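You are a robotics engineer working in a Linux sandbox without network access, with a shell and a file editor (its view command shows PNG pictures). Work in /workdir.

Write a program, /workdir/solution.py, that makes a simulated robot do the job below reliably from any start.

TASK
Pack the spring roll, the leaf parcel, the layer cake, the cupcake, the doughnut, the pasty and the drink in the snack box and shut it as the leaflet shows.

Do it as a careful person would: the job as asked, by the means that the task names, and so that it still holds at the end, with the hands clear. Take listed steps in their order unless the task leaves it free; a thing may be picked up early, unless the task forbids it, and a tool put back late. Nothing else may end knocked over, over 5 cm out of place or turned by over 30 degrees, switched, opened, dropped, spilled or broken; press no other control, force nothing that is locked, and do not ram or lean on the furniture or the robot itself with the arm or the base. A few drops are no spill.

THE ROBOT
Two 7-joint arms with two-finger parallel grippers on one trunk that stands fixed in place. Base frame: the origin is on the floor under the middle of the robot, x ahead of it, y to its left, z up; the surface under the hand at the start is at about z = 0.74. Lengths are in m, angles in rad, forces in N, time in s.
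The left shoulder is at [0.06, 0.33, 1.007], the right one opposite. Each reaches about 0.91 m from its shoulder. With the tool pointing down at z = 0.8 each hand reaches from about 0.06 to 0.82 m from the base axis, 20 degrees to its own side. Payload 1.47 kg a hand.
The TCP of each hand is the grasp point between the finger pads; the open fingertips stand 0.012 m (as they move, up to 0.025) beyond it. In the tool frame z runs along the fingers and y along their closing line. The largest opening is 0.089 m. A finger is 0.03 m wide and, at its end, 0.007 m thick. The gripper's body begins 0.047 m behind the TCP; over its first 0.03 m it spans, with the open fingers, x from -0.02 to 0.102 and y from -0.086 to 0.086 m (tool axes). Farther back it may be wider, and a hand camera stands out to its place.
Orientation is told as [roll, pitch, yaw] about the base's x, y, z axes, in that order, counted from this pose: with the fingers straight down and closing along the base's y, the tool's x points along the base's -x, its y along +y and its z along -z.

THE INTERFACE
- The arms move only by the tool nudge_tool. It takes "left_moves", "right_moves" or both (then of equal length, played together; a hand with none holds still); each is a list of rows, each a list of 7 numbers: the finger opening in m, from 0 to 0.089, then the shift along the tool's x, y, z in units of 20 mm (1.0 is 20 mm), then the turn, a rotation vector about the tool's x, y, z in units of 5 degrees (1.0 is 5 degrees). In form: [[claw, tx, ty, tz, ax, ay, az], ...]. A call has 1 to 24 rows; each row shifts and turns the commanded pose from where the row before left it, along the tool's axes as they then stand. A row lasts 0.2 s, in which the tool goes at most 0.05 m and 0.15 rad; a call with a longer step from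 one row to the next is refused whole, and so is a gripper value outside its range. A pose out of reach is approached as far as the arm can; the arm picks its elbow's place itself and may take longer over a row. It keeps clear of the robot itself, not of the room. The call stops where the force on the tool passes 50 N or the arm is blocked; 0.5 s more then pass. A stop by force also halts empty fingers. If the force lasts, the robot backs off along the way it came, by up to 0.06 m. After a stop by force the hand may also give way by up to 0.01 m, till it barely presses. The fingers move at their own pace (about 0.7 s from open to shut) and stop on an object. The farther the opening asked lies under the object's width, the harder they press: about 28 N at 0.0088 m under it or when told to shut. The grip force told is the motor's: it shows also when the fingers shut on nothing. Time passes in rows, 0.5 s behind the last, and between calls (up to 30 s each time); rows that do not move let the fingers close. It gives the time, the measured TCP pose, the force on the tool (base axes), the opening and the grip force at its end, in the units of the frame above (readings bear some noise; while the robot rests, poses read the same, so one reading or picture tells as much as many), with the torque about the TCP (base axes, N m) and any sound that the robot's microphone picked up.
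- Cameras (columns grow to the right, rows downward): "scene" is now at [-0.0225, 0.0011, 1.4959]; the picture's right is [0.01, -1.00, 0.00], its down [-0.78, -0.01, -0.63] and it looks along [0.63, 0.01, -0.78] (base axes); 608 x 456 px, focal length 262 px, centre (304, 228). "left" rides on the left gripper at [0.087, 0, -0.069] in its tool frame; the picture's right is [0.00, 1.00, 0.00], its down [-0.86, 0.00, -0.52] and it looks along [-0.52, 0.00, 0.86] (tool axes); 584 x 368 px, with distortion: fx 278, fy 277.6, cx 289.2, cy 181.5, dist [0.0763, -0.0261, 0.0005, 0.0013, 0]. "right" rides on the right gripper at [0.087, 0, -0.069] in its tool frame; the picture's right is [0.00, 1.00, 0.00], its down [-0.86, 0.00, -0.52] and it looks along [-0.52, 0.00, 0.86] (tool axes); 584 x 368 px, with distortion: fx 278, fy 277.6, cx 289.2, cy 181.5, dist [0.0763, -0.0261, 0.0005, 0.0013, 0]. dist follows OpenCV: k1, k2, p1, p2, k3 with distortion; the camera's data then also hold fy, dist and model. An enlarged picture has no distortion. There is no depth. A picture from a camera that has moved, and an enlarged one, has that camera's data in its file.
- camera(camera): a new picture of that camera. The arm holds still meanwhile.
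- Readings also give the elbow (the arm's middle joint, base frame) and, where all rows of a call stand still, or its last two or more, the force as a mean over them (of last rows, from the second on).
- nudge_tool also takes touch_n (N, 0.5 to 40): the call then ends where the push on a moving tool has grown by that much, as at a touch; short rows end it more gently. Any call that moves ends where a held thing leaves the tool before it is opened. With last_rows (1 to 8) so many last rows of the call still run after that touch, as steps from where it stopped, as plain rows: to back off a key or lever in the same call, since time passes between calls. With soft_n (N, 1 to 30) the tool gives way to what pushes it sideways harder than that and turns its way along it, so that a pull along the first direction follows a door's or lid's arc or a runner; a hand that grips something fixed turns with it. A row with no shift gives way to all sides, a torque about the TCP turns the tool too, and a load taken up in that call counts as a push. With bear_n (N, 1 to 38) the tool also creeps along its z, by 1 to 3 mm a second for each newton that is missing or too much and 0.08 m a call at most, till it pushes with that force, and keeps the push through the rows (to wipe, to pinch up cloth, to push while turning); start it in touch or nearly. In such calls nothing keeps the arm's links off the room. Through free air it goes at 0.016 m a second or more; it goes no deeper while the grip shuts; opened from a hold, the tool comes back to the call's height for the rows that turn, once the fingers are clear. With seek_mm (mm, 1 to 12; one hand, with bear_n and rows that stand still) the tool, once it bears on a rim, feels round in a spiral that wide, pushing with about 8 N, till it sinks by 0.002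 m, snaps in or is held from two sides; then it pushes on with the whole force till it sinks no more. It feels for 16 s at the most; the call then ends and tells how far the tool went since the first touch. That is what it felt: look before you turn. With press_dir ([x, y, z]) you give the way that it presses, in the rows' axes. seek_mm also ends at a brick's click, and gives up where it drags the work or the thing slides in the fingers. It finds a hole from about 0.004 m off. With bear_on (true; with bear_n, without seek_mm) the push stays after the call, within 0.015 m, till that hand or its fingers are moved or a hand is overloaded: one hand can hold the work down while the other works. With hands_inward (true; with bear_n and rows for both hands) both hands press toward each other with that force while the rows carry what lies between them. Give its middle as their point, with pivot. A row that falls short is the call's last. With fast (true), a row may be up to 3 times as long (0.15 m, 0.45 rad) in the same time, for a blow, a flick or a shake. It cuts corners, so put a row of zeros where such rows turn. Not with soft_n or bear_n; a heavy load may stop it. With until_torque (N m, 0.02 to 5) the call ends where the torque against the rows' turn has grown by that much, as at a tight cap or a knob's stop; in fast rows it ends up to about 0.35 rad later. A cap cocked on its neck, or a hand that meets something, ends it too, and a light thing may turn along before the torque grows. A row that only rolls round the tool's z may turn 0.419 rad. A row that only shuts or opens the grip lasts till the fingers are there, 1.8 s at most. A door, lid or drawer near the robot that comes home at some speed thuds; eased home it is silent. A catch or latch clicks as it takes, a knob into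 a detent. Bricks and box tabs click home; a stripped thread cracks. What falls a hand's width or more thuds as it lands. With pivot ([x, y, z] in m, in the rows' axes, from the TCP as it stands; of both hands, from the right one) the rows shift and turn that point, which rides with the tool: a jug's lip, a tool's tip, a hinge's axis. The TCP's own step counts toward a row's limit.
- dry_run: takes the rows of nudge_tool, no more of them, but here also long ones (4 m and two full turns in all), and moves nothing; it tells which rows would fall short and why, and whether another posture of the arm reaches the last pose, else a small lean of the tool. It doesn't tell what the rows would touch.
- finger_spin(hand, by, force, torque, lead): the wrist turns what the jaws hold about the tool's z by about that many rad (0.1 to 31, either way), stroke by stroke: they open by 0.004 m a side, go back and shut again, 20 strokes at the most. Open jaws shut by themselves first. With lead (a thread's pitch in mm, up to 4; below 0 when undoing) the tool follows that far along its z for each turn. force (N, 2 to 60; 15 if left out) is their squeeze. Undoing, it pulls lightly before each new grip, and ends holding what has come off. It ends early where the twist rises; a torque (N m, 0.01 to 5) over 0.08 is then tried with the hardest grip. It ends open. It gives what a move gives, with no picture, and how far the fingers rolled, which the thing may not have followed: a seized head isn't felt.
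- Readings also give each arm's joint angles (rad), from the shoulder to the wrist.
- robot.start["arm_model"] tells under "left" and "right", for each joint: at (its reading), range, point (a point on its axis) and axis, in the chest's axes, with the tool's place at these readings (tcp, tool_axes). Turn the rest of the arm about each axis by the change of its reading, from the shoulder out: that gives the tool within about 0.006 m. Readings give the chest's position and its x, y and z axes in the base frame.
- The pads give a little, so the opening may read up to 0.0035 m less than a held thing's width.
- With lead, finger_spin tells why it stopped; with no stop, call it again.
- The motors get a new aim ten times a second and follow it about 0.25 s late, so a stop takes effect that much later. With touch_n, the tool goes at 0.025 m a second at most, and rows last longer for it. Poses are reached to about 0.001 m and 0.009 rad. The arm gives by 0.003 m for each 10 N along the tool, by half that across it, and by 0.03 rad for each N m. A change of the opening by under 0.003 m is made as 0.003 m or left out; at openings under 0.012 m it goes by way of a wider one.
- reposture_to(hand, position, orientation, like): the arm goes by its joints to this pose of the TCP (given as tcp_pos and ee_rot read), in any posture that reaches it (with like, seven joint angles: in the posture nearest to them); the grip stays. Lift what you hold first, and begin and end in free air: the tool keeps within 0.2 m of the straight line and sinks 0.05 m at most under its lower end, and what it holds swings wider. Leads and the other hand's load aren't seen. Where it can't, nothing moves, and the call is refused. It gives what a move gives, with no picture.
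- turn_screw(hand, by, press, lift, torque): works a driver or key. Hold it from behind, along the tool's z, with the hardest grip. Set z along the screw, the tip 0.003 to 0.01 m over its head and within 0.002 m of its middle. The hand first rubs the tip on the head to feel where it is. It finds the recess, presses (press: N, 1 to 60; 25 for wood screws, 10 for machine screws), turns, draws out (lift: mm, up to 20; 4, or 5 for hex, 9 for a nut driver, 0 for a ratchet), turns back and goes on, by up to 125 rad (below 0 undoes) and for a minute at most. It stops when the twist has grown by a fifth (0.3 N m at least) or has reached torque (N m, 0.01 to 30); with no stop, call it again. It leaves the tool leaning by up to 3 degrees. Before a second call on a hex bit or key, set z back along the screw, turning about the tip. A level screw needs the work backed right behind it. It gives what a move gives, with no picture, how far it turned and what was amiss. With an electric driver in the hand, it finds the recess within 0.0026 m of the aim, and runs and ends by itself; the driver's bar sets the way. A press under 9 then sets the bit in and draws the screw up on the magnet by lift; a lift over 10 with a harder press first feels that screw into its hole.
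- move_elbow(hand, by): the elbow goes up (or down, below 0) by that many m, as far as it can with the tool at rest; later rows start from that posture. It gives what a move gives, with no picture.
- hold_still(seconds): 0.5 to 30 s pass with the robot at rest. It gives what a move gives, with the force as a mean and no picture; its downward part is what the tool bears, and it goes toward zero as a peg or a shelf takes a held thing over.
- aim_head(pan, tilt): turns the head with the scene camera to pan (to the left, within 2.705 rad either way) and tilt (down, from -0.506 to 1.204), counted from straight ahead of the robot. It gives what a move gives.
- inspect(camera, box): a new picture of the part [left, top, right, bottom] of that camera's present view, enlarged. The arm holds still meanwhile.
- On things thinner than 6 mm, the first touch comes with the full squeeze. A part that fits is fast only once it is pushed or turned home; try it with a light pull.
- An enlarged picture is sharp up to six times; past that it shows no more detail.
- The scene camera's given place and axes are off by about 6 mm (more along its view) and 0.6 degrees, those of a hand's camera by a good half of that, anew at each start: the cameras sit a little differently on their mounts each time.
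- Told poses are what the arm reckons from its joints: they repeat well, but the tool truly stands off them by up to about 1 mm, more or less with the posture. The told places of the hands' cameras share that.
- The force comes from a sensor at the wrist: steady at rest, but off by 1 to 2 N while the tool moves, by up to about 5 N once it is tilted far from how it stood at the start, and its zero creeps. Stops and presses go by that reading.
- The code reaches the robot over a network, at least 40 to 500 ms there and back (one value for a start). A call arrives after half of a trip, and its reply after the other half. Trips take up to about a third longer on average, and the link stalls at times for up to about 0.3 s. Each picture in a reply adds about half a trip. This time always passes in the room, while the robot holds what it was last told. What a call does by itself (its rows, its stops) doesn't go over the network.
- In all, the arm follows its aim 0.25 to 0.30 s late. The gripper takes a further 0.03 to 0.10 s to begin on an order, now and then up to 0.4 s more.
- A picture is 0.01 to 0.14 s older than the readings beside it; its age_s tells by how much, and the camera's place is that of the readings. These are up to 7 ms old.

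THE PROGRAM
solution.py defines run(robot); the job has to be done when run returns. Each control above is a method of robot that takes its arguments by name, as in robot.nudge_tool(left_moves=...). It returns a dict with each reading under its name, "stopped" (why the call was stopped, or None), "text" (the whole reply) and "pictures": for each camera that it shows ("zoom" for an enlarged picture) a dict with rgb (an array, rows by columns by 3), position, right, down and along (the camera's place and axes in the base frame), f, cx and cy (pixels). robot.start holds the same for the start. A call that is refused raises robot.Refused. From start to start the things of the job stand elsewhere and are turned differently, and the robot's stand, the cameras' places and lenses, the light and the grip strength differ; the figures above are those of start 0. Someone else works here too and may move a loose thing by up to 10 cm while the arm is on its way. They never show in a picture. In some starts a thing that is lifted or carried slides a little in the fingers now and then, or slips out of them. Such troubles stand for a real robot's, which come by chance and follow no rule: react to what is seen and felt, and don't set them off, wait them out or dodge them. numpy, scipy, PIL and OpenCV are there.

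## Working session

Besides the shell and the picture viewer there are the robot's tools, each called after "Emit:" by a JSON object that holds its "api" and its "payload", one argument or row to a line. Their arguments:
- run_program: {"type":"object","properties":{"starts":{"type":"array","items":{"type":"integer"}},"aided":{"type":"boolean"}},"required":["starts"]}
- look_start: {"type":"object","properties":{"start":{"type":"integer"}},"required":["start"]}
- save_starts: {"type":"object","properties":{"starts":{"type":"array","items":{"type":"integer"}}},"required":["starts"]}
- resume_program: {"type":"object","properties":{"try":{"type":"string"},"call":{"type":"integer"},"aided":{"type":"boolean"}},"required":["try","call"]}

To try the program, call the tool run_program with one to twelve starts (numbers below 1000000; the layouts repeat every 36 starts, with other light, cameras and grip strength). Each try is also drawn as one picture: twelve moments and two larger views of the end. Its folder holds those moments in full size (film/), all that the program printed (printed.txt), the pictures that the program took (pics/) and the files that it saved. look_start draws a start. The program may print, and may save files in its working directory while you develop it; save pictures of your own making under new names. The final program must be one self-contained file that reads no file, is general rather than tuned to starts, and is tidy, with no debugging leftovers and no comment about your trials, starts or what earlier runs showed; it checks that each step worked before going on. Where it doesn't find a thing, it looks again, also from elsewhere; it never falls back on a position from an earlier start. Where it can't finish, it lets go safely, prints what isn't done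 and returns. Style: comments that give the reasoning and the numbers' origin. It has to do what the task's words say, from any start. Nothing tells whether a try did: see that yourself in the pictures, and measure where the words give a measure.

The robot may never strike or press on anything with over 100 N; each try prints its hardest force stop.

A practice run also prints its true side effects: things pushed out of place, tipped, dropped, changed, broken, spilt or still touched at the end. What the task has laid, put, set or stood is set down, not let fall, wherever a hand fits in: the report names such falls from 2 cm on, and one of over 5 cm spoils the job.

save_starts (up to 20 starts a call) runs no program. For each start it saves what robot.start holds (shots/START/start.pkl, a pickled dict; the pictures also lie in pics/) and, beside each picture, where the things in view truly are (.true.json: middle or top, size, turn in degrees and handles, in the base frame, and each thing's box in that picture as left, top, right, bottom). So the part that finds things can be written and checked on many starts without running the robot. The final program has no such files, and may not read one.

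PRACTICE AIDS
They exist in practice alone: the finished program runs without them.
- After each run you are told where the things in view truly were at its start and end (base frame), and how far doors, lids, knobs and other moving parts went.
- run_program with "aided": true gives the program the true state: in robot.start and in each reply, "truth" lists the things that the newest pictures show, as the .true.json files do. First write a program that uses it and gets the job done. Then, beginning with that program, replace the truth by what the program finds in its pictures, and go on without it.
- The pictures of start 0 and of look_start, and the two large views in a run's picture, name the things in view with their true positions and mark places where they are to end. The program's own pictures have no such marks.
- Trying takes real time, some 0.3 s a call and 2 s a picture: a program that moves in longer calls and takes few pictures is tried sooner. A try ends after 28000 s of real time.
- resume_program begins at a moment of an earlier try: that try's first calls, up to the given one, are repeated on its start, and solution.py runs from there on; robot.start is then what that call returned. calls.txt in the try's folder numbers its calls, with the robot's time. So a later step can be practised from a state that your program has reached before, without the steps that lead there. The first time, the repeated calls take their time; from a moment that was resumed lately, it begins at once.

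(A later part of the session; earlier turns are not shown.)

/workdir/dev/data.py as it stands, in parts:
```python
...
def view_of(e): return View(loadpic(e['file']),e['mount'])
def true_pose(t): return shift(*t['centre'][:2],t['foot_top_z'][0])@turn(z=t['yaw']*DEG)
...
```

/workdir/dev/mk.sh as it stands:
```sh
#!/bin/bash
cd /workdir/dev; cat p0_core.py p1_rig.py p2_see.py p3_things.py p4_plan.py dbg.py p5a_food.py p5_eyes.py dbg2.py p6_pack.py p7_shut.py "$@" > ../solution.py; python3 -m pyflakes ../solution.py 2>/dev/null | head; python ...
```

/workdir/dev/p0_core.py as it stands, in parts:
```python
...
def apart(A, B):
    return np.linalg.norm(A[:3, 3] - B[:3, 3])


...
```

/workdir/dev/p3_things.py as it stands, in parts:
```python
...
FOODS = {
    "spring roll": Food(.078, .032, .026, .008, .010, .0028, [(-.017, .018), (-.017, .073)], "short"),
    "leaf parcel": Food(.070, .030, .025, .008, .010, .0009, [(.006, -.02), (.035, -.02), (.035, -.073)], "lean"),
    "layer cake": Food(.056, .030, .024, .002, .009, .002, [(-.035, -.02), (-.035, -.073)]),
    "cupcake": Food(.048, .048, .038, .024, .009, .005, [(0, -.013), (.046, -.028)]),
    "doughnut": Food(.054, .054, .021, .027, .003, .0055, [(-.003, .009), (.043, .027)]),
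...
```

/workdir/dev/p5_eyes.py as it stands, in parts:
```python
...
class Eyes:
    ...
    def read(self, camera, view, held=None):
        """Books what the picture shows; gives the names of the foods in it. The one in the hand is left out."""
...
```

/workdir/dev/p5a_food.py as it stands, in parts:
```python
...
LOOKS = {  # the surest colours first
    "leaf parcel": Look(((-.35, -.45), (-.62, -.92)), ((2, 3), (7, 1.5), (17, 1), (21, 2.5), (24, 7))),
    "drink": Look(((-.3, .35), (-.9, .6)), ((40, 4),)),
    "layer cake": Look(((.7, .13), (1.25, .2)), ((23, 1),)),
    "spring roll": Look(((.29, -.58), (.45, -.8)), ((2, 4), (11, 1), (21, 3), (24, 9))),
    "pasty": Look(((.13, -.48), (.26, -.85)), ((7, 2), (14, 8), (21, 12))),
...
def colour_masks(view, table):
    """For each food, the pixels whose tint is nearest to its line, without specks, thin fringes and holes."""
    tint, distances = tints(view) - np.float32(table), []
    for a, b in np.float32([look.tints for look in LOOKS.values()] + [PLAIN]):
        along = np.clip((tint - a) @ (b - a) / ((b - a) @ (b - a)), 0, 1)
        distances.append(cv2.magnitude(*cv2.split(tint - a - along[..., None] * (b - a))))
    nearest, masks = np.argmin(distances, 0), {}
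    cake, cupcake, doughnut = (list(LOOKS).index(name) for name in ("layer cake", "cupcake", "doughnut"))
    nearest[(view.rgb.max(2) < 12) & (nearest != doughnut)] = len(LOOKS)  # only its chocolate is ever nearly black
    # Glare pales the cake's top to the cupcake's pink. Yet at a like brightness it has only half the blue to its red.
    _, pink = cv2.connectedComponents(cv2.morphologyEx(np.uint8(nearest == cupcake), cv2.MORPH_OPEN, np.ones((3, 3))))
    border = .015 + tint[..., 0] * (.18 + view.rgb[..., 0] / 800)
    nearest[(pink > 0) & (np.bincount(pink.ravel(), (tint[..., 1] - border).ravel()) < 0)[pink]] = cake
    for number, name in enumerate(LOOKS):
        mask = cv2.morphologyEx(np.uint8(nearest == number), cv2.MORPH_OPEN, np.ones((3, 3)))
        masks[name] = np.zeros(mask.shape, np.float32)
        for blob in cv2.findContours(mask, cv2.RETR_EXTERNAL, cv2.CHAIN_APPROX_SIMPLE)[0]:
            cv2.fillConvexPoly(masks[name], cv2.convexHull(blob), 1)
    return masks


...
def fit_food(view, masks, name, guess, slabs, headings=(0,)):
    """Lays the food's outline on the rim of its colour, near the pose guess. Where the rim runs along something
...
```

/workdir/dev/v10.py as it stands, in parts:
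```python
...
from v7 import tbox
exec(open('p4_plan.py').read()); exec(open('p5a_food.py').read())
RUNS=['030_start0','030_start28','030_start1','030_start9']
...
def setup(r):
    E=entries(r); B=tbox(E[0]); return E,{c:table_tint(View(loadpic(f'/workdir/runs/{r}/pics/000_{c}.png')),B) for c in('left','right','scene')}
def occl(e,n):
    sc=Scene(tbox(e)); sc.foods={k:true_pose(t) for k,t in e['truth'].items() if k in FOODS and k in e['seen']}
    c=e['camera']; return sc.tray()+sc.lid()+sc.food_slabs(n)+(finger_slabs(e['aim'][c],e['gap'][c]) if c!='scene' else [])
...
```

View /workdir/pics/a.png

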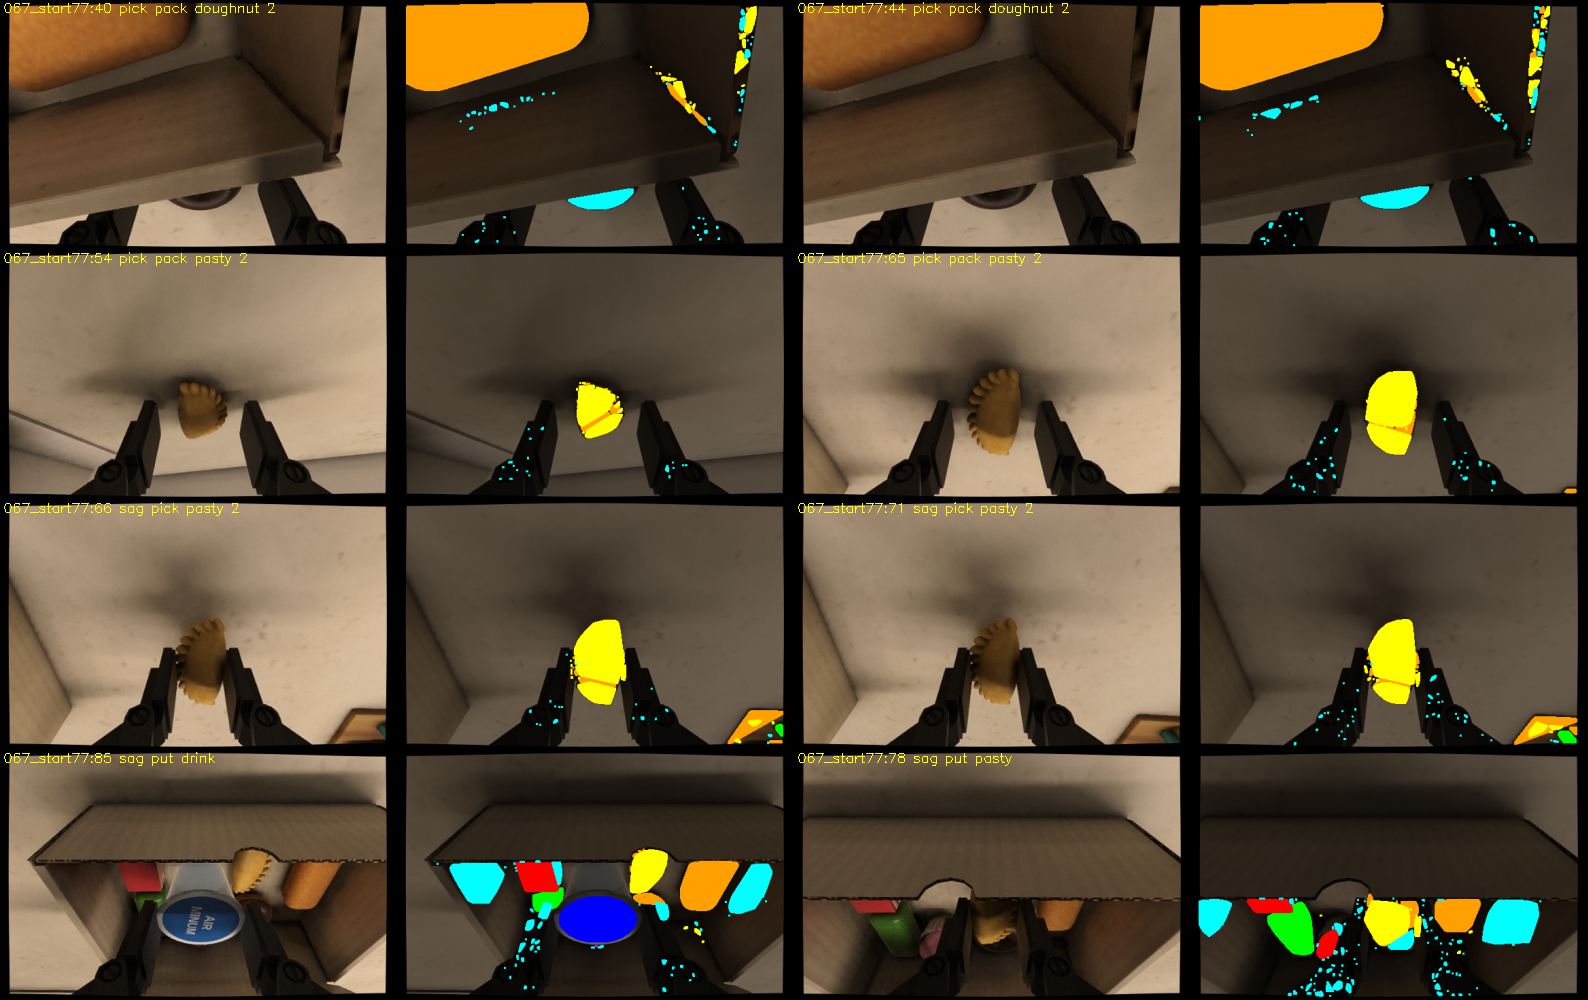

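```bash
cd /workdir/dev; cat v10.py | sed -n 1,8p; sed -n 22,30p v10.py; ls ../runs | tr '\n' ' '; python3 - <<'E'
s=open('p5a_food.py').read()
a='''    cake, cupcake, doughnut = (list(LOOKS).index(name) for name in ("layer cake", "cupcake", "doughnut"))
'''
b='''    cake, roll, pasty, cupcake, doughnut = range(2, 7)
    # The edge of a shadow draws a stripe of the roll's colour across the pasty, up to 10 pixels wide.
    nearest[(nearest == roll) & (cv2.morphologyEx(np.uint8(nearest == pasty), cv2.MORPH_CLOSE, np.ones((11, 11))) > 0)] = pasty
'''
assert a in s
open('p5a_new.py','w').write(s.replace(a,b))
E
```

```text
from data import *
from v7 import tbox
exec(open('p4_plan.py').read()); exec(open('p5a_food.py').read())
RUNS=['030_start0','030_start28','030_start1','030_start9']
def table_tint(v,bench):
    pts=apply(bench,np.dstack([*np.meshgrid(np.linspace(-.34,.3,120),np.linspace(-.5,.38,160)),np.zeros((160,120))]))
    return np.median(v.sample(tints(v),pts)[v.shows(pts,[])],0)
def setup(r):
                d=s.pose[:3,3]-P[:3,3]; ray=P[:3,3]-v.pose[:3,3]; u=ray[:2]/np.linalg.norm(ray[:2])
                rows.append(dict(r=r,i=i,n=n,cam=e['camera'],tag=e['tag'],dist=np.linalg.norm(ray),slope=np.linalg.norm(ray[:2])/-ray[2],match=s.match,share=s.share,d=d[:2]*1e3,rad=d[:2]@u*1e3,loc=(inverse(P)@s.pose)[:2,3]*1e3,yaw=wrap(heading(s.pose)-heading(P),np.pi)/DEG))
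    pickle.dump(rows,open('rows.pkl','wb')); print(len(rows),time.time()-t0)
003_start0 004_start0 005_start0 006_start0 007_start0 008_start0 009_start13 010_start3 011_start13 012_start13 013_start13 014_start13 015_start13 016_start0 016_start1 017_start13 018_start13 019_start13 020_start13 021_start1 021_start13 022_start1 023_start1 024_start13 025_start13 026_start13 027_start13 028_start13 029_start13 030_start0 030_start1 030_start28 030_start9 031_start9 032_start9 033_start9 034_start10 034_start9 035_start9 036_start36 036_start37 036_start38 036_start39 036_start40 036_start46 037_start36 037_start37 037_start41 037_start42 037_start43 037_start44 038_start43 039_start43 040_start43 041_start43 042_start43 043_start43 044_start47 044_start48 044_start49 044_start50 044_start51 044_start52 045_start47 046_start47 047_start48 048_start13 048_start9 049_start52 050_start52 051_start52 052_start47 052_start53 052_start54 052_start55 052_start56 052_start57 053_start54 053_start58 053_start59 053_start60 053_start61 053_start62 054_start63 054_start64 054_start65 054_start66 054_start67 054_start68 054_start69 054_start70 054_start71 055_start71 056_start61 056_start66 057_start65 058_start64 059_start60 059_start72 059_start73 059_start74 059_start75 059_start76 059_start77 059_start78 060_start72 061_start72 062_start74 062_start78 063_start72 064_start72 065_start72 066_start72 067_start72 067_start77 
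```

```bash
cd /workdir/dev; cat > t26.py <<'E'
from v10 import *
old=colour_masks; exec(open('p5a_new.py').read()); new=colour_masks
import glob,os
R=[os.path.basename(p) for k in sys.argv[1:] for p in sorted(glob.glob(f'/workdir/runs/{k}*'))]
res={}
for r in R:
    try: E,W=setup(r)
    except Exception as x: print(r,'skip',x); continue
    for i,e in enumerate(E):
        if not ('pasty' in e['tag'] or 'roll' in e['tag'] or 'drink' in e['tag']) or e['camera']=='scene': continue
        v=view_of(e); Ms=[f(v,W[e['camera']]) for f in (old,new)]
        for n in ('pasty','spring roll'):
            if n not in e['seen'] or e['truth'][n]['tilt']>3: continue
            P=true_pose(e['truth'][n]); P[2,3]=e['truth'][n]['centre'][2]-FOODS[n].height/2
            if apart(P,v.pose)>.3: continue
            S=[fit_food(v,M,n,P,occl(e,n)) for M in Ms]
            if S[0].share<.4: continue
            res.setdefault(n,[]).append([S[0].match,S[1].match,apart(S[0].pose,P)*1e3,apart(S[1].pose,P)*1e3])
            if abs(S[0].match-S[1].match)>.08: print(r,i,e['tag'],n,np.round(res[n][-1],2))
for n,a in res.items():
    a=np.array(a); print(n,len(a),np.percentile(a,[1,5,50],axis=0).round(2)[:,:2].T,np.percentile(a,[50,95,99],axis=0).round(1)[:,2:].T)
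E
time python3 t26.py 054 059 067
```

```text
059_start60 51 pick pack pasty 2 pasty [0.7  0.84 1.13 1.66]
059_start72 64 pick pack pasty 2 pasty [0.58 0.83 2.95 1.92]
059_start72 68 pick pack pasty 2 pasty [0.57 0.83 2.79 1.88]
059_start74 62 slide_box pack_all drink  pasty [0.75 0.86 7.92 4.07]
059_start74 63 slide_box pack_all drink  pasty [0.82 0.9  6.   4.77]
059_start77 49 pick pack pasty 2 pasty [0.54 0.76 1.99 2.48]
067_start72 69 pick pack pasty 2 pasty [0.6  0.83 2.59 1.92]
067_start77 54 pick pack pasty 2 pasty [0.55 0.76 4.58 1.59]
067_start77 66 sag pick pasty 2 pasty [0.66 0.85 1.29 1.83]
067_start77 71 sag pick pasty 2 pasty [0.63 0.85 3.25 2.94]
pasty 254 [[0.46 0.7  0.86]
 [0.47 0.77 0.85]] [[ 2.4  7.9 10.3]
 [ 2.3  6.5 10.3]]
spring roll 272 [[0.85 0.88 0.92]
 [0.85 0.88 0.93]] [[1.2 4.2 4.7]
 [1.2 4.2 4.7]]
real	2m28.403s
user	2m24.828s
sys	0m4.786s
```

```bash
cd /workdir/dev; mv p5a_new.py p5a_food.py; ./mk.sh
```

```text
(no output)
```

Emit:
{"api": "run_program", "payload": {
  "starts": [79,80,81,82,83,84,85,86],
  "aided": true
}}

```text
start 79: the program ran to its end; ended at 367 s after 174 calls; force stops 0; side effects: none; picture: runs/068_start79/film.png
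truly, at the start (base frame, m): spring roll middle [0.408, -0.116, 0.753], turned 26.0 degrees; snack box inside top [0.559, 0.06, 0.742], turned -90.0 degrees; leaf parcel middle [0.55, -0.149, 0.752], turned 174.0 degrees; layer cake middle [0.716, 0.138, 0.752], turned 109.0 degrees; cupcake middle [0.39, 0.15, 0.759], turned 48.0 degrees; doughnut middle [0.479, 0.341, 0.751], turned 77.0 degrees; pasty middle [0.796, 0.249, 0.75], turned 93.0 degrees; drink middle [0.658, 0.335, 0.76], turned -170.0 degrees; snack box middle [0.555, 0.06, 0.741], turned -90.0 degrees; snack box left lid wing middle [0.628, 0.185, 0.886], turned to 0.0 degrees (shut 90.0, open 0.0); snack box left wall top middle [0.555, 0.164, 0.811], turned to 90.0 degrees (shut 90.0, open 0.0); snack box tuck flap middle [0.628, 0.06, 0.988], turned to 0.0 degrees (shut 90.0, open 0.0); snack box left outer wall middle [0.555, 0.166, 0.776], turned to 89.6 degrees (shut 90.0, open 0.0); snack box left inner wall middle [0.555, 0.161, 0.776], turned to 90.0 degrees (shut 90.0, open 0.0); snack box lid middle [0.628, 0.06, 0.883], turned to 0.0 degrees (shut 90.0, open 0.0); snack box right lid wing middle [0.629, -0.064, 0.886], turned to 0.0 degrees (shut 90.0, open 0.0)
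truly, at the end (base frame, m): spring roll middle [0.408, -0.116, 0.753], turned 26.0 degrees; snack box inside top [0.559, 0.06, 0.742], turned -90.0 degrees; leaf parcel middle [0.55, -0.149, 0.752], turned 174.0 degrees; layer cake middle [0.716, 0.138, 0.752], turned 109.0 degrees; cupcake middle [0.39, 0.15, 0.759], turned 48.0 degrees; doughnut middle [0.479, 0.341, 0.751], turned 77.0 degrees; pasty middle [0.796, 0.249, 0.75], turned 93.0 degrees; drink middle [0.658, 0.335, 0.76], turned -170.0 degrees; snack box middle [0.555, 0.06, 0.741], turned -90.0 degrees; snack box left lid wing middle [0.628, 0.185, 0.886], turned to 0.0 degrees (shut 90.0, open 0.0); snack box tuck flap middle [0.628, 0.06, 0.988], turned to 0.0 degrees (shut 90.0, open 0.0); snack box lid middle [0.628, 0.06, 0.883], turned to 0.0 degrees (shut 90.0, open 0.0); snack box left wall top middle [0.555, 0.164, 0.811], turned to 90.0 degrees (shut 90.0, open 0.0); clear gift box lid middle [0.685, 0.555, 0.771], turned -90.0 degrees; snack box left outer wall middle [0.555, 0.166, 0.776], turned to 89.6 degrees (shut 90.0, open 0.0); snack box left inner wall middle [0.555, 0.161, 0.776], turned to 90.0 degrees (shut 90.0, open 0.0)
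truly, parts that move: snack box left lid wing turns from 90 (shut) to 0 (open) degrees: 0 at the start, 0 to 0 on the way, 0 at the end; snack box left wall top turns from 90 (shut) to 0 (open) degrees: 90 at the start, 90 to 90 on the way, 90 at the end; snack box tuck flap turns from 90 (shut) to 0 (open) degrees: 0 at the start, 0 to 0 on the way, 0 at the end; snack box left outer wall turns from 90 (shut) to 0 (open) degrees: 89.6 at the start, 89.6 to 89.6 on the way, 89.6 at the end; snack box left inner wall turns from 90 (shut) to 0 (open) degrees: 90 at the start, 90 to 90 on the way, 90 at the end; snack box lid turns from 90 (shut) to 0 (open) degrees: 0 at the start, 0 to 0 on the way, 0 at the end; snack box right lid wing turns from 90 (shut) to 0 (open) degrees: 0 at the start, 0 to 0 on the way, 0 at the end; snack box right wall top turns from 90 (shut) to 0 (open) degrees: 90 at the start, 90 to 90 on the way, 90 at the end
leaflet [ 0.174 -0.336] 7.6 0.36
survey t180 box [-0.  2.] spri MISS leaf 2 laye 1 cupc 1 doug 1 past 519 drin 2
Stopped, as the spring roll can't be found. Not packed: spring roll, leaf parcel, layer cake, cupcake, doughnut, pasty, drink. The box isn't shut.

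start 80: the program ran to its end; ended at 639 s after 355 calls; force stops 0; side effects: none; picture: runs/068_start80/film.png
truly, at the start (base frame, m): spring roll middle [0.759, -0.344, 0.753], turned 179.0 degrees; snack box inside top [0.609, -0.04, 0.742], turned -90.0 degrees; leaf parcel middle [0.724, -0.2, 0.752], turned 141.0 degrees; layer cake middle [0.451, -0.105, 0.752], turned -39.0 degrees; cupcake middle [0.47, 0.024, 0.759], turned -128.0 degrees; doughnut middle [0.4, 0.26, 0.751], turned 100.0 degrees; pasty middle [0.655, 0.148, 0.75], turned 168.0 degrees; drink middle [0.614, 0.296, 0.76], turned 10.0 degrees; snack box middle [0.605, -0.04, 0.741], turned -90.0 degrees; snack box tuck flap middle [0.679, -0.04, 0.988], turned to 0.0 degrees (shut 90.0, open 0.0); snack box right lid wing middle [0.679, -0.164, 0.886], turned to 0.0 degrees (shut 90.0, open 0.0); snack box right wall top middle [0.605, -0.144, 0.811], turned to 90.0 degrees (shut 90.0, open 0.0); snack box right front ear middle [0.565, -0.143, 0.774], turned to 89.6 degrees (shut 90.0, open 0.0); snack box lid middle [0.679, -0.04, 0.883], turned to 0.0 degrees (shut 90.0, open 0.0); snack box front wall middle [0.532, -0.04, 0.776], turned to 90.0 degrees (shut 90.0, open 0.0); snack box right outer wall middle [0.605, -0.146, 0.776], turned to 89.6 degrees (shut 90.0, open 0.0)
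truly, at the end (base frame, m): spring roll middle [0.589, 0.036, 0.755], turned -178.0 degrees; doughnut middle [0.645, -0.014, 0.753], turned 43.0 degrees; pasty middle [0.581, -0.021, 0.752], turned -180.0 degrees; snack box middle [0.607, -0.039, 0.741], turned -89.0 degrees; short teal divider middle [0.535, 0.455, 0.768], turned -90.0 degrees; long white divider middle [0.575, 0.455, 0.768], turned -90.0 degrees; snack box right wall top middle [0.609, -0.143, 0.811], turned to 90.3 degrees (shut 90.0, open 0.0); divider rack middle [0.575, 0.455, 0.75], turned -90.0 degrees; long white divider middle [0.615, 0.455, 0.768], turned -90.0 degrees; snack box front wall middle [0.533, -0.04, 0.776], turned to 89.2 degrees (shut 90.0, open 0.0); snack box tuck flap middle [0.535, -0.04, 0.777], turned to 90.0 degrees (shut 90.0, open 0.0); snack box left wall top middle [0.606, 0.065, 0.811], turned to 89.8 degrees (shut 90.0, open 0.0); snack box left lid wing middle [0.604, 0.059, 0.783], turned to 89.1 degrees (shut 90.0, open 0.0); snack box left outer wall middle [0.606, 0.067, 0.776], turned to 89.6 degrees (shut 90.0, open 0.0); snack box lid middle [0.607, -0.039, 0.81], turned to 89.6 degrees (shut 90.0, open 0.0); snack box left inner wall middle [0.606, 0.062, 0.776], turned to 89.7 degrees (shut 90.0, open 0.0)
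truly, parts that move: snack box tuck flap turns from 90 (shut) to 0 (open) degrees: 0 at the start, 0 to 126.2 on the way, 90 at the end; snack box right lid wing turns from 90 (shut) to 0 (open) degrees: 0 at the start, -0.2 to 93.8 on the way, 88.6 at the end; snack box right wall top turns from 90 (shut) to 0 (open) degrees: 90 at the start, 90 to 90.5 on the way, 90.3 at the end; snack box right front ear turns from 90 (shut) to 0 (open) degrees: 89.6 at the start, 89.6 to 89.6 on the way, 89.6 at the end; snack box lid turns from 90 (shut) to 0 (open) degrees: 0 at the start, -0.3 to 89.6 on the way, 89.6 at the end; snack box front wall turns from 90 (shut) to 0 (open) degrees: 90 at the start, 89.2 to 90 on the way, 89.2 at the end; snack box right outer wall turns from 90 (shut) to 0 (open) degrees: 89.6 at the start, 89.6 to 89.8 on the way, 89.6 at the end; snack box left lid wing turns from 90 (shut) to 0 (open) degrees: 0 at the start, 0 to 95.3 on the way, 89.1 at the end
leaflet [ 0.222 -0.379] -0.0 0.32
survey t18 box [ 1. -0.] spri 3 leaf 3 laye 1 cupc 4 doug 3 past 1 drin 3
sprin r 1.0 0.2 ok s p t79
leaf parcel room [0.   0.08] ['pasty']
pasty l 2.1 0.4 ok   gap 30.6 w 31.3 23.3 0.9
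leaf parcel room [0.   0.08] []
leaf  r 0.7 0.0 ok s p p t227
layer r 0.8 0.0 ok s p 2,1/-7 t288
cupca l 0.7 0.0 ok   gap 43.0 w 43.5 7.0 1.5
 s p t349
dough l 1.0 0.0 ok s p t404
pasty l 0.9 0.0 ok s t445
drink l 0.4 0.0 ok room 3 s -9,0/0 t499
  drag doughnut [-3.  0.] 0.0 1.7
shut 0.89 0.88 0.79 0.63
All seven are in the box, and it is shut.

start 81: the program ran to its end; ended at 328 s after 157 calls; force stops 0; side effects: none; picture: runs/068_start81/film.png
truly, at the start (base frame, m): spring roll middle [0.601, -0.168, 0.753], turned -64.0 degrees; snack box inside top [0.559, 0.01, 0.742], turned -90.0 degrees; leaf parcel middle [0.577, -0.31, 0.752], turned 2.0 degrees; layer cake middle [0.392, 0.013, 0.752], turned 143.0 degrees; doughnut middle [0.702, 0.332, 0.751], turned 45.0 degrees; pasty middle [0.532, 0.259, 0.75], turned -66.0 degrees; drink middle [0.752, 0.11, 0.76], turned -14.0 degrees; snack box middle [0.555, 0.01, 0.741], turned -90.0 degrees; snack box left lid wing middle [0.629, 0.135, 0.886], turned to 0.0 degrees (shut 90.0, open 0.0); snack box left wall top middle [0.555, 0.114, 0.811], turned to 90.0 degrees (shut 90.0, open 0.0); snack box tuck flap middle [0.629, 0.01, 0.988], turned to 0.0 degrees (shut 90.0, open 0.0); snack box right lid wing middle [0.629, -0.115, 0.886], turned to 0.0 degrees (shut 90.0, open 0.0); snack box left front ear middle [0.515, 0.114, 0.774], turned to 89.6 degrees (shut 90.0, open 0.0); snack box left outer wall middle [0.555, 0.116, 0.776], turned to 89.6 degrees (shut 90.0, open 0.0); snack box right wall top middle [0.555, -0.094, 0.811], turned to 90.0 degrees (shut 90.0, open 0.0); snack box left inner wall middle [0.555, 0.111, 0.776], turned to 90.0 degrees (shut 90.0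, open 0.0)
truly, at the end (base frame, m): spring roll middle [0.601, -0.168, 0.753], turned -64.0 degrees; snack box inside top [0.559, 0.01, 0.742], turned -90.0 degrees; leaf parcel middle [0.577, -0.31, 0.752], turned 2.0 degrees; layer cake middle [0.392, 0.013, 0.752], turned 143.0 degrees; doughnut middle [0.702, 0.332, 0.751], turned 45.0 degrees; pasty middle [0.532, 0.259, 0.75], turned -66.0 degrees; drink middle [0.752, 0.11, 0.76], turned -14.0 degrees; snack box middle [0.555, 0.01, 0.741], turned -90.0 degrees; snack box left lid wing middle [0.629, 0.135, 0.886], turned to 0.0 degrees (shut 90.0, open 0.0); snack box tuck flap middle [0.629, 0.01, 0.988], turned to 0.0 degrees (shut 90.0, open 0.0); snack box lid middle [0.629, 0.01, 0.883], turned to 0.0 degrees (shut 90.0, open 0.0); snack box left wall top middle [0.555, 0.114, 0.811], turned to 90.0 degrees (shut 90.0, open 0.0); clear gift box lid middle [0.685, 0.505, 0.771], turned -90.0 degrees; snack box left outer wall middle [0.555, 0.116, 0.776], turned to 89.6 degrees (shut 90.0, open 0.0); snack box left inner wall middle [0.555, 0.111, 0.776], turned to 90.0 degrees (shut 90.0, open 0.0); snack box back wall middle [0.629, 0.01, 0.776], turned to 90.0 degrees (shut 90.0, open 0.0)
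truly, parts that move: snack box left lid wing turns from 90 (shut) to 0 (open) degrees: 0 at the start, 0 to 0 on the way, 0 at the end; snack box left wall top turns from 90 (shut) to 0 (open) degrees: 90 at the start, 90 to 90 on the way, 90 at the end; snack box tuck flap turns from 90 (shut) to 0 (open) degrees: 0 at the start, 0 to 0 on the way, 0 at the end; snack box right lid wing turns from 90 (shut) to 0 (open) degrees: 0 at the start, 0 to 0 on the way, 0 at the end; snack box left front ear turns from 90 (shut) to 0 (open) degrees: 89.6 at the start, 89.6 to 89.6 on the way, 89.6 at the end; snack box left outer wall turns from 90 (shut) to 0 (open) degrees: 89.6 at the start, 89.6 to 89.6 on the way, 89.6 at the end; snack box right wall top turns from 90 (shut) to 0 (open) degrees: 90 at the start, 90 to 90 on the way, 90 at the end; snack box left inner wall turns from 90 (shut) to 0 (open) degrees: 90 at the start, 90 to 90 on the way, 90 at the end
leaflet [ 0.199 -0.378] 3.1 0.33
survey t160 box [2. 1.] spri MISS leaf 1 laye 1 cupc 1 doug 2 past 433 drin 3
Stopped, as the spring roll can't be found. Not packed: spring roll, leaf parcel, layer cake, cupcake, doughnut, pasty, drink. The box isn't shut.

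start 82: the program ran to its end; ended at 218 s after 116 calls; force stops 0; side effects: none; picture: runs/068_start82/film.png
truly, at the start (base frame, m): spring roll middle [0.682, -0.231, 0.753], turned -31.0 degrees; snack box inside top [0.609, -0.04, 0.742], turned -90.0 degrees; leaf parcel middle [0.551, -0.241, 0.752], turned 134.0 degrees; cupcake middle [0.513, 0.318, 0.759], turned 37.0 degrees; doughnut middle [0.767, 0.133, 0.751], turned 86.0 degrees; pasty middle [0.632, 0.154, 0.75], turned -42.0 degrees; drink middle [0.884, 0.165, 0.76], turned -145.0 degrees; snack box middle [0.605, -0.04, 0.741], turned -90.0 degrees; snack box tuck flap middle [0.679, -0.04, 0.988], turned to 0.0 degrees (shut 90.0, open 0.0); snack box left wall top middle [0.605, 0.064, 0.811], turned to 90.0 degrees (shut 90.0, open 0.0); snack box right lid wing middle [0.679, -0.164, 0.886], turned to 0.0 degrees (shut 90.0, open 0.0); snack box left lid wing middle [0.678, 0.085, 0.886], turned to 0.0 degrees (shut 90.0, open 0.0); snack box right wall top middle [0.605, -0.144, 0.811], turned to 90.0 degrees (shut 90.0, open 0.0); snack box left front ear middle [0.565, 0.064, 0.774], turned to 89.6 degrees (shut 90.0, open 0.0); snack box right front ear middle [0.565, -0.143, 0.774], turned to 89.6 degrees (shut 90.0, open 0.0); snack box left outer wall middle [0.605, 0.066, 0.776], turned to 89.6 degrees (shut 90.0, open 0.0)
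truly, at the end (base frame, m): spring roll middle [0.682, -0.231, 0.753], turned -31.0 degrees; snack box inside top [0.609, -0.04, 0.742], turned -90.0 degrees; leaf parcel middle [0.551, -0.241, 0.752], turned 134.0 degrees; cupcake middle [0.513, 0.318, 0.759], turned 37.0 degrees; doughnut middle [0.767, 0.133, 0.751], turned 86.0 degrees; pasty middle [0.632, 0.154, 0.75], turned -42.0 degrees; drink middle [0.884, 0.165, 0.76], turned -145.0 degrees; snack box middle [0.605, -0.04, 0.741], turned -90.0 degrees; short teal divider middle [0.535, 0.455, 0.768], turned -90.0 degrees; long white divider middle [0.575, 0.455, 0.768], turned -90.0 degrees; snack box right wall top middle [0.605, -0.144, 0.811], turned to 90.0 degrees (shut 90.0, open 0.0); snack box right lid wing middle [0.679, -0.164, 0.886], turned to 0.0 degrees (shut 90.0, open 0.0); divider rack middle [0.575, 0.455, 0.75], turned -90.0 degrees; long white divider middle [0.615, 0.455, 0.768], turned -90.0 degrees
truly, parts that move: snack box tuck flap turns from 90 (shut) to 0 (open) degrees: 0 at the start, 0 to 0 on the way, 0 at the end; snack box left wall top turns from 90 (shut) to 0 (open) degrees: 90 at the start, 90 to 90 on the way, 90 at the end; snack box right lid wing turns from 90 (shut) to 0 (open) degrees: 0 at the start, 0 to 0 on the way, 0 at the end; snack box left lid wing turns from 90 (shut) to 0 (open) degrees: 0 at the start, 0 to 0 on the way, 0 at the end; snack box right wall top turns from 90 (shut) to 0 (open) degrees: 90 at the start, 90 to 90 on the way, 90 at the end; snack box left front ear turns from 90 (shut) to 0 (open) degrees: 89.6 at the start, 89.6 to 89.6 on the way, 89.6 at the end; snack box right front ear turns from 90 (shut) to 0 (open) degrees: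 89.6 at the start, 89.6 to 89.6 on the way, 89.6 at the end; snack box left outer wall turns from 90 (shut) to 0 (open) degrees: 89.6 at the start, 89.6 to 89.6 on the way, 89.6 at the end
leaflet [ 0.212 -0.389] -1.2 0.34
survey t113 box [ 1. -0.] spri MISS leaf 1 laye 3 cupc 1 doug 0 past 380 drin 0
Stopped, as the spring roll can't be found. Not packed: spring roll, leaf parcel, layer cake, cupcake, doughnut, pasty, drink. The box isn't shut.

start 83: the program ran to its end; ended at 799 s after 388 calls; force stops 0; side effects: none; picture: runs/068_start83/film.png
truly, at the start (base frame, m): spring roll middle [0.652, -0.159, 0.753], turned -1.0 degrees; snack box inside top [0.559, 0.01, 0.742], turned -90.0 degrees; layer cake middle [0.453, -0.19, 0.752], turned 73.0 degrees; cupcake middle [0.517, 0.246, 0.759], turned 90.0 degrees; doughnut middle [0.661, 0.288, 0.751], turned 175.0 degrees; drink middle [0.703, 0.109, 0.76], turned -176.0 degrees; snack box middle [0.555, 0.01, 0.741], turned -90.0 degrees; snack box right lid wing middle [0.629, -0.115, 0.886], turned to 0.0 degrees (shut 90.0, open 0.0); snack box tuck flap middle [0.629, 0.01, 0.988], turned to 0.0 degrees (shut 90.0, open 0.0); snack box right wall top middle [0.555, -0.094, 0.811], turned to 90.0 degrees (shut 90.0, open 0.0); snack box right front ear middle [0.515, -0.094, 0.774], turned to 89.6 degrees (shut 90.0, open 0.0); snack box lid middle [0.629, 0.01, 0.883], turned to 0.0 degrees (shut 90.0, open 0.0); snack box right outer wall middle [0.555, -0.096, 0.776], turned to 89.6 degrees (shut 90.0, open 0.0); snack box left lid wing middle [0.629, 0.135, 0.886], turned to 0.0 degrees (shut 90.0, open 0.0); snack box right inner wall middle [0.555, -0.091, 0.776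], turned to 90.0 degrees (shut 90.0, open 0.0); snack box front wall middle [0.481, 0.01, 0.776], turned to 90.0 degrees (shut 90.0, open 0.0)
truly, at the end (base frame, m): spring roll middle [0.541, 0.078, 0.755], turned 0.0 degrees; snack box inside top [0.561, 0.006, 0.742], turned -90.0 degrees; doughnut middle [0.598, 0.031, 0.753], turned 162.0 degrees; pasty middle [0.53, 0.024, 0.752], turned 0.0 degrees; snack box middle [0.557, 0.006, 0.741], turned -90.0 degrees; short teal divider middle [0.485, 0.505, 0.768], turned -90.0 degrees; long white divider middle [0.525, 0.505, 0.768], turned -90.0 degrees; snack box left wall top middle [0.557, 0.109, 0.811], turned to 89.9 degrees (shut 90.0, open 0.0); snack box right wall top middle [0.556, -0.098, 0.811], turned to 90.8 degrees (shut 90.0, open 0.0); divider rack middle [0.525, 0.505, 0.75], turned -90.0 degrees; long white divider middle [0.565, 0.505, 0.768], turned -90.0 degrees; snack box left lid wing middle [0.555, 0.104, 0.783], turned to 89.0 degrees (shut 90.0, open 0.0); snack box left outer wall middle [0.557, 0.112, 0.776], turned to 89.6 degrees (shut 90.0, open 0.0); snack box left inner wall middle [0.557, 0.107, 0.776], turned to 89.7 degrees (shut 90.0, open 0.0); snack box tuck flap middle [0.485, 0.006, 0.778], turned to 90.2 degrees (shut 90.0, open 0.0); snack box front wall middle [0.483, 0.006, 0.776], turned to 89.2 degrees (shut 90.0, open 0.0)
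truly, parts that move: snack box right lid wing turns from 90 (shut) to 0 (open) degrees: 0 at the start, -0.1 to 97.1 on the way, 88.6 at the end; snack box tuck flap turns from 90 (shut) to 0 (open) degrees: 0 at the start, 0 to 127.5 on the way, 90.2 at the end; snack box right wall top turns from 90 (shut) to 0 (open) degrees: 90 at the start, 90 to 91.1 on the way, 90.8 at the end; snack box right front ear turns from 90 (shut) to 0 (open) degrees: 89.6 at the start, 89.6 to 89.7 on the way, 89.6 at the end; snack box lid turns from 90 (shut) to 0 (open) degrees: 0 at the start, 0 to 89.5 on the way, 89.5 at the end; snack box right outer wall turns from 90 (shut) to 0 (open) degrees: 89.6 at the start, 89.6 to 90 on the way, 89.7 at the end; snack box left lid wing turns from 90 (shut) to 0 (open) degrees: 0 at the start, 0 to 92.2 on the way, 89 at the end; snack box right inner wall turns from 90 (shut) to 0 (open) degrees: 90 at the start, 89.2 to 90.3 on the way, 89.2 at the end
leaflet [ 0.198 -0.352] -4.9 0.32
survey t33 box [ 2. -0.] spri 2 leaf 1 laye 1 cupc 2 doug 3 past 5 drin 3
spring roll room [-0.04  0.04] []
sprin r 0.7 0.0 ok s p t134
leaf parcel room [-0.12  0.  ] []
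leaf  l 4.2 2.0 aside
leaf  l 0.8 0.0 ok s p p t306
layer r 1.0 0.0 ok   moved at stage 1 False 0.0
layer cake room [-0.16  0.04] []
layer r 0.8 0.0 ok s p t430
cupca l 1.0 0.2 ok s p t502
dough l 0.9 0.0 ok s p t572
pasty r 1.0 0.0 ok s t626
drink l 0.4 0.0 ok room 3 s t680
shut 0.89 0.88 0.79 0.79
All seven are in the box, and it is shut.

start 84: the program ran to its end; ended at 832 s after 423 calls; force stops 0; side effects: none; picture: runs/068_start84/film.png
truly, at the start (base frame, m): spring roll middle [0.682, -0.132, 0.753], turned -74.0 degrees; snack box inside top [0.559, -0.04, 0.742], turned -90.0 degrees; leaf parcel middle [0.633, -0.256, 0.752], turned 156.0 degrees; layer cake middle [0.403, -0.065, 0.752], turned -6.0 degrees; cupcake middle [0.668, 0.188, 0.759], turned 178.0 degrees; doughnut middle [0.487, 0.165, 0.751], turned -44.0 degrees; pasty middle [0.45, 0.281, 0.75], turned 20.0 degrees; snack box middle [0.555, -0.04, 0.741], turned -90.0 degrees; snack box left lid wing middle [0.628, 0.085, 0.886], turned to 0.0 degrees (shut 90.0, open 0.0); snack box left wall top middle [0.555, 0.064, 0.811], turned to 90.0 degrees (shut 90.0, open 0.0); snack box left front ear middle [0.515, 0.064, 0.774], turned to 89.6 degrees (shut 90.0, open 0.0); snack box right lid wing middle [0.629, -0.164, 0.886], turned to 0.0 degrees (shut 90.0, open 0.0); snack box left outer wall middle [0.555, 0.066, 0.776], turned to 89.6 degrees (shut 90.0, open 0.0); snack box left inner wall middle [0.555, 0.061, 0.776], turned to 90.0 degrees (shut 90.0, open 0.0); snack box right wall top middle [0.555, -0.144, 0.811], turned to 90.0 degrees (shut 90.0, open 0.0); snack box tuck flap middle [0.629, -0.04, 0.988], turned to 0.0 degrees (shut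 90.0, open 0.0)
truly, at the end (base frame, m): spring roll middle [0.542, 0.039, 0.755], turned -1.0 degrees; doughnut middle [0.6, -0.011, 0.753], turned -14.0 degrees; pasty middle [0.533, -0.02, 0.752], turned -1.0 degrees; snack box middle [0.558, -0.039, 0.741], turned -90.0 degrees; short teal divider middle [0.485, 0.455, 0.768], turned -90.0 degrees; long white divider middle [0.525, 0.455, 0.768], turned -90.0 degrees; snack box right front ear middle [0.517, -0.142, 0.775], turned to 89.6 degrees (shut 90.0, open 0.0); snack box right wall top middle [0.557, -0.142, 0.811], turned to 90.6 degrees (shut 90.0, open 0.0); divider rack middle [0.525, 0.455, 0.75], turned -90.0 degrees; long white divider middle [0.565, 0.455, 0.768], turned -90.0 degrees; snack box right lid wing middle [0.555, -0.137, 0.783], turned to 88.6 degrees (shut 90.0, open 0.0); snack box right outer wall middle [0.557, -0.145, 0.776], turned to 89.6 degrees (shut 90.0, open 0.0); snack box right inner wall middle [0.557, -0.14, 0.776], turned to 89.4 degrees (shut 90.0, open 0.0); snack box left wall top middle [0.558, 0.065, 0.811], turned to 89.8 degrees (shut 90.0, open 0.0); snack box tuck flap middle [0.486, -0.038, 0.777], turned to 90.2 degrees (shut 90.0, open 0.0); snack box front wall middle [0.484, -0.038, 0.776], turned to 89.2 degrees (shut 90.0, open 0.0)
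truly, parts that move: snack box left lid wing turns from 90 (shut) to 0 (open) degrees: 0 at the start, -0.6 to 95.1 on the way, 89 at the end; snack box left wall top turns from 90 (shut) to 0 (open) degrees: 90 at the start, 89.7 to 90 on the way, 89.8 at the end; snack box left front ear turns from 90 (shut) to 0 (open) degrees: 89.6 at the start, 89.6 to 89.6 on the way, 89.6 at the end; snack box right lid wing turns from 90 (shut) to 0 (open) degrees: 0 at the start, 0 to 93.5 on the way, 88.6 at the end; snack box left outer wall turns from 90 (shut) to 0 (open) degrees: 89.6 at the start, 89.6 to 89.6 on the way, 89.6 at the end; snack box left inner wall turns from 90 (shut) to 0 (open) degrees: 90 at the start, 89.7 to 90 on the way, 89.7 at the end; snack box right wall top turns from 90 (shut) to 0 (open) degrees: 90 at the start, 89.9 to 90.8 on the way, 90.6 at the end; snack box tuck flap turns from 90 (shut) to 0 (open) degrees: 0 at the start, 0 to 127.1 on the way, 90.2 at the end
leaflet [ 0.223 -0.376] 0.0 0.34
survey t31 box [1. 0.] spri 2 leaf 1 laye 0 cupc 0 doug 1 past 1 drin 2
spring roll room [-0.04  0.12] ['doughnut']
dough l 0.9 0.0 okspring roll room [-0.04  0.12] []
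sprin r 0.7 0.0 ok s p t184
leaf  r 0.7 0.0 ok s p p t264
layer r 0.8 0.0 ok s p t326
cupca l 2.4 0.4 aside
cupca r 0.7 0.0 ok s p t453
dough l 1.0 0.0 ok s p t524
pasty l 2.2 0.4 ok   !! t=554 heard: thu
   lost on the way
pasty room [-0.04  0.04] []
pasty l 0.9 0.0 ok s 3,-4/0 t636
drink room [-0.12  0.04] []
drink r 0.8 0.2 ok room 1 s 17,0/0 t718
shut 0.90 0.89 0.78 0.79
All seven are in the box, and it is shut.

start 85: the program ran to its end; ended at 605 s after 359 calls; force stops 0; side effects: none; picture: runs/068_start85/film.png
truly, at the start (base frame, m): spring roll middle [0.371, -0.185, 0.753], turned 52.0 degrees; snack box inside top [0.559, -0.04, 0.742], turned -90.0 degrees; leaf parcel middle [0.332, -0.297, 0.752], turned -12.0 degrees; layer cake middle [0.569, -0.237, 0.752], turned -27.0 degrees; cupcake middle [0.602, 0.13, 0.759], turned -55.0 degrees; doughnut middle [0.708, 0.122, 0.751], turned -118.0 degrees; pasty middle [0.51, 0.17, 0.75], turned -20.0 degrees; drink middle [0.748, 0.289, 0.76], turned 67.0 degrees; snack box middle [0.555, -0.04, 0.741], turned -90.0 degrees; snack box right lid wing middle [0.629, -0.164, 0.886], turned to 0.0 degrees (shut 90.0, open 0.0); snack box tuck flap middle [0.629, -0.04, 0.988], turned to 0.0 degrees (shut 90.0, open 0.0); snack box right wall top middle [0.555, -0.144, 0.811], turned to 90.0 degrees (shut 90.0, open 0.0); snack box right front ear middle [0.515, -0.143, 0.774], turned to 89.6 degrees (shut 90.0, open 0.0); snack box left lid wing middle [0.628, 0.085, 0.886], turned to 0.0 degrees (shut 90.0, open 0.0); snack box lid middle [0.629, -0.04, 0.883], turned to 0.0 degrees (shut 90.0, open 0.0); snack box right outer wall middle [0.555, -0.146, 0.776], turned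 to 89.6 degrees (shut 90.0, open 0.0)
truly, at the end (base frame, m): spring roll middle [0.535, 0.036, 0.755], turned -179.0 degrees; doughnut middle [0.595, -0.013, 0.753], turned 94.0 degrees; pasty middle [0.524, -0.021, 0.752], turned -180.0 degrees; snack box middle [0.557, -0.039, 0.741], turned -90.0 degrees; short teal divider middle [0.485, 0.455, 0.768], turned -90.0 degrees; long white divider middle [0.525, 0.455, 0.768], turned -90.0 degrees; snack box right front ear middle [0.515, -0.142, 0.775], turned to 89.6 degrees (shut 90.0, open 0.0); snack box right wall top middle [0.556, -0.143, 0.811], turned to 89.8 degrees (shut 90.0, open 0.0); divider rack middle [0.525, 0.455, 0.75], turned -90.0 degrees; long white divider middle [0.565, 0.455, 0.768], turned -90.0 degrees; snack box right lid wing middle [0.553, -0.137, 0.783], turned to 89.1 degrees (shut 90.0, open 0.0); snack box right outer wall middle [0.556, -0.145, 0.776], turned to 89.6 degrees (shut 90.0, open 0.0); snack box left wall top middle [0.557, 0.065, 0.811], turned to 89.8 degrees (shut 90.0, open 0.0); snack box tuck flap middle [0.485, -0.039, 0.778], turned to 90.4 degrees (shut 90.0, open 0.0); snack box front wall middle [0.483, -0.039, 0.776], turned to 89.2 degrees (shut 90.0, open 0.0); snack box lid middle [0.556, -0.039, 0.811], turned to 89.3 degrees (shut 90.0, open 0.0)
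truly, parts that move: snack box right lid wing turns from 90 (shut) to 0 (open) degrees: 0 at the start, -0.4 to 94.4 on the way, 89.1 at the end; snack box tuck flap turns from 90 (shut) to 0 (open) degrees: 0 at the start, 0 to 126.5 on the way, 90.4 at the end; snack box right wall top turns from 90 (shut) to 0 (open) degrees: 90 at the start, 89.7 to 90 on the way, 89.8 at the end; snack box right front ear turns from 90 (shut) to 0 (open) degrees: 89.6 at the start, 89.6 to 89.6 on the way, 89.6 at the end; snack box left lid wing turns from 90 (shut) to 0 (open) degrees: 0 at the start, 0 to 94.6 on the way, 89.1 at the end; snack box lid turns from 90 (shut) to 0 (open) degrees: 0 at the start, -0.3 to 89.3 on the way, 89.3 at the end; snack box right outer wall turns from 90 (shut) to 0 (open) degrees: 89.6 at the start, 89.6 to 89.6 on the way, 89.6 at the end; snack box right inner wall turns from 90 (shut) to 0 (open) degrees: 90 at the start, 89.7 to 90 on the way, 89.7 at the end
leaflet [ 0.149 -0.351] 8.9 0.33
survey t17 box [2. 1.] spri 1 leaf 7 laye 1 cupc 5 doug 1 past 0 drin 1
sprin r 0.8 0.0 ok s p t76
leaf  r 0.8 0.0 ok s p p t144
layer r 0.9 0.0 ok s p 2,0/-7 t200
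cupca l 2.5 0.6 aside
   sag2 0.0 [0.03 0.   0.   0.   0.   0.   0.   0.  ]
cupca l 0.7 0.0 ok s p t305
dough l 1.2 0.0 ok s p t367
pasty l 1.0 0.0 ok s t412
drink l 0.4 0.0 ok   !! t=442 heard: thu
   lost on the way
drink l 1.1 0.0 ok   moved at stage 2 False 0.0
drink l 0.8 0.0 ok room 3 s 1,-4/0 t515
shut 0.88 0.88 0.78 0.70
All seven are in the box, and it is shut.

start 86: the program ran to its end; ended at 222 s after 114 calls; force stops 0; side effects: none; picture: runs/068_start86/film.png
truly, at the start (base frame, m): spring roll middle [0.564, -0.224, 0.753], turned -157.0 degrees; snack box inside top [0.609, -0.04, 0.742], turned -90.0 degrees; layer cake middle [0.771, 0.087, 0.752], turned -167.0 degrees; cupcake middle [0.419, -0.019, 0.759], turned -90.0 degrees; doughnut middle [0.532, 0.232, 0.751], turned 73.0 degrees; pasty middle [0.532, 0.139, 0.75], turned 13.0 degrees; drink middle [0.711, 0.18, 0.76], turned -148.0 degrees; snack box middle [0.605, -0.04, 0.741], turned -90.0 degrees; snack box tuck flap middle [0.679, -0.04, 0.988], turned to 0.0 degrees (shut 90.0, open 0.0); snack box right wall top middle [0.605, -0.144, 0.811], turned to 90.0 degrees (shut 90.0, open 0.0); snack box right lid wing middle [0.679, -0.165, 0.886], turned to 0.0 degrees (shut 90.0, open 0.0); snack box front wall middle [0.531, -0.04, 0.776], turned to 90.0 degrees (shut 90.0, open 0.0); snack box lid middle [0.679, -0.04, 0.883], turned to 0.0 degrees (shut 90.0, open 0.0); snack box left lid wing middle [0.679, 0.085, 0.886], turned to 0.0 degrees (shut 90.0, open 0.0); snack box right inner wall middle [0.605, -0.141, 0.776], turned to 90.0 degrees (shut 90.0, open 0.0); snack box right outer wall middle [0.605, -0.146, 0.776], turned to 89.6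 degrees (shut 90.0, open 0.0)
truly, at the end (base frame, m): spring roll middle [0.564, -0.224, 0.753], turned -157.0 degrees; snack box inside top [0.609, -0.04, 0.742], turned -90.0 degrees; leaf parcel middle [0.751, -0.027, 0.752], turned -70.0 degrees; layer cake middle [0.771, 0.087, 0.752], turned -167.0 degrees; cupcake middle [0.419, -0.019, 0.759], turned -90.0 degrees; doughnut middle [0.532, 0.232, 0.751], turned 73.0 degrees; pasty middle [0.532, 0.139, 0.75], turned 13.0 degrees; drink middle [0.711, 0.18, 0.76], turned -148.0 degrees; snack box middle [0.605, -0.04, 0.741], turned -90.0 degrees; short teal divider middle [0.535, 0.455, 0.768], turned -90.0 degrees; long white divider middle [0.575, 0.455, 0.768], turned -90.0 degrees; snack box right wall top middle [0.605, -0.144, 0.811], turned to 90.0 degrees (shut 90.0, open 0.0); snack box right lid wing middle [0.679, -0.165, 0.886], turned to 0.0 degrees (shut 90.0, open 0.0); divider rack middle [0.575, 0.455, 0.75], turned -90.0 degrees; long white divider middle [0.615, 0.455, 0.768], turned -90.0 degrees
truly, parts that move: snack box tuck flap turns from 90 (shut) to 0 (open) degrees: 0 at the start, 0 to 0 on the way, 0 at the end; snack box right wall top turns from 90 (shut) to 0 (open) degrees: 90 at the start, 90 to 90 on the way, 90 at the end; snack box right lid wing turns from 90 (shut) to 0 (open) degrees: 0 at the start, 0 to 0 on the way, 0 at the end; snack box front wall turns from 90 (shut) to 0 (open) degrees: 90 at the start, 90 to 90 on the way, 90 at the end; snack box lid turns from 90 (shut) to 0 (open) degrees: 0 at the start, 0 to 0 on the way, 0 at the end; snack box left lid wing turns from 90 (shut) to 0 (open) degrees: 0 at the start, 0 to 0 on the way, 0 at the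 end; snack box right inner wall turns from 90 (shut) to 0 (open) degrees: 90 at the start, 90 to 90 on the way, 90 at the end; snack box right outer wall turns from 90 (shut) to 0 (open) degrees: 89.6 at the start, 89.6 to 89.6 on the way, 89.6 at the end
leaflet [ 0.161 -0.284] -3.2 0.37
survey t108 box [-2. -2.] spri MISS leaf 4 laye 1 cupc 2 doug 1 past 375 drin 1
Stopped, as the spring roll can't be found. Not packed: spring roll, leaf parcel, layer cake, cupcake, doughnut, pasty, drink. The box isn't shut.
```

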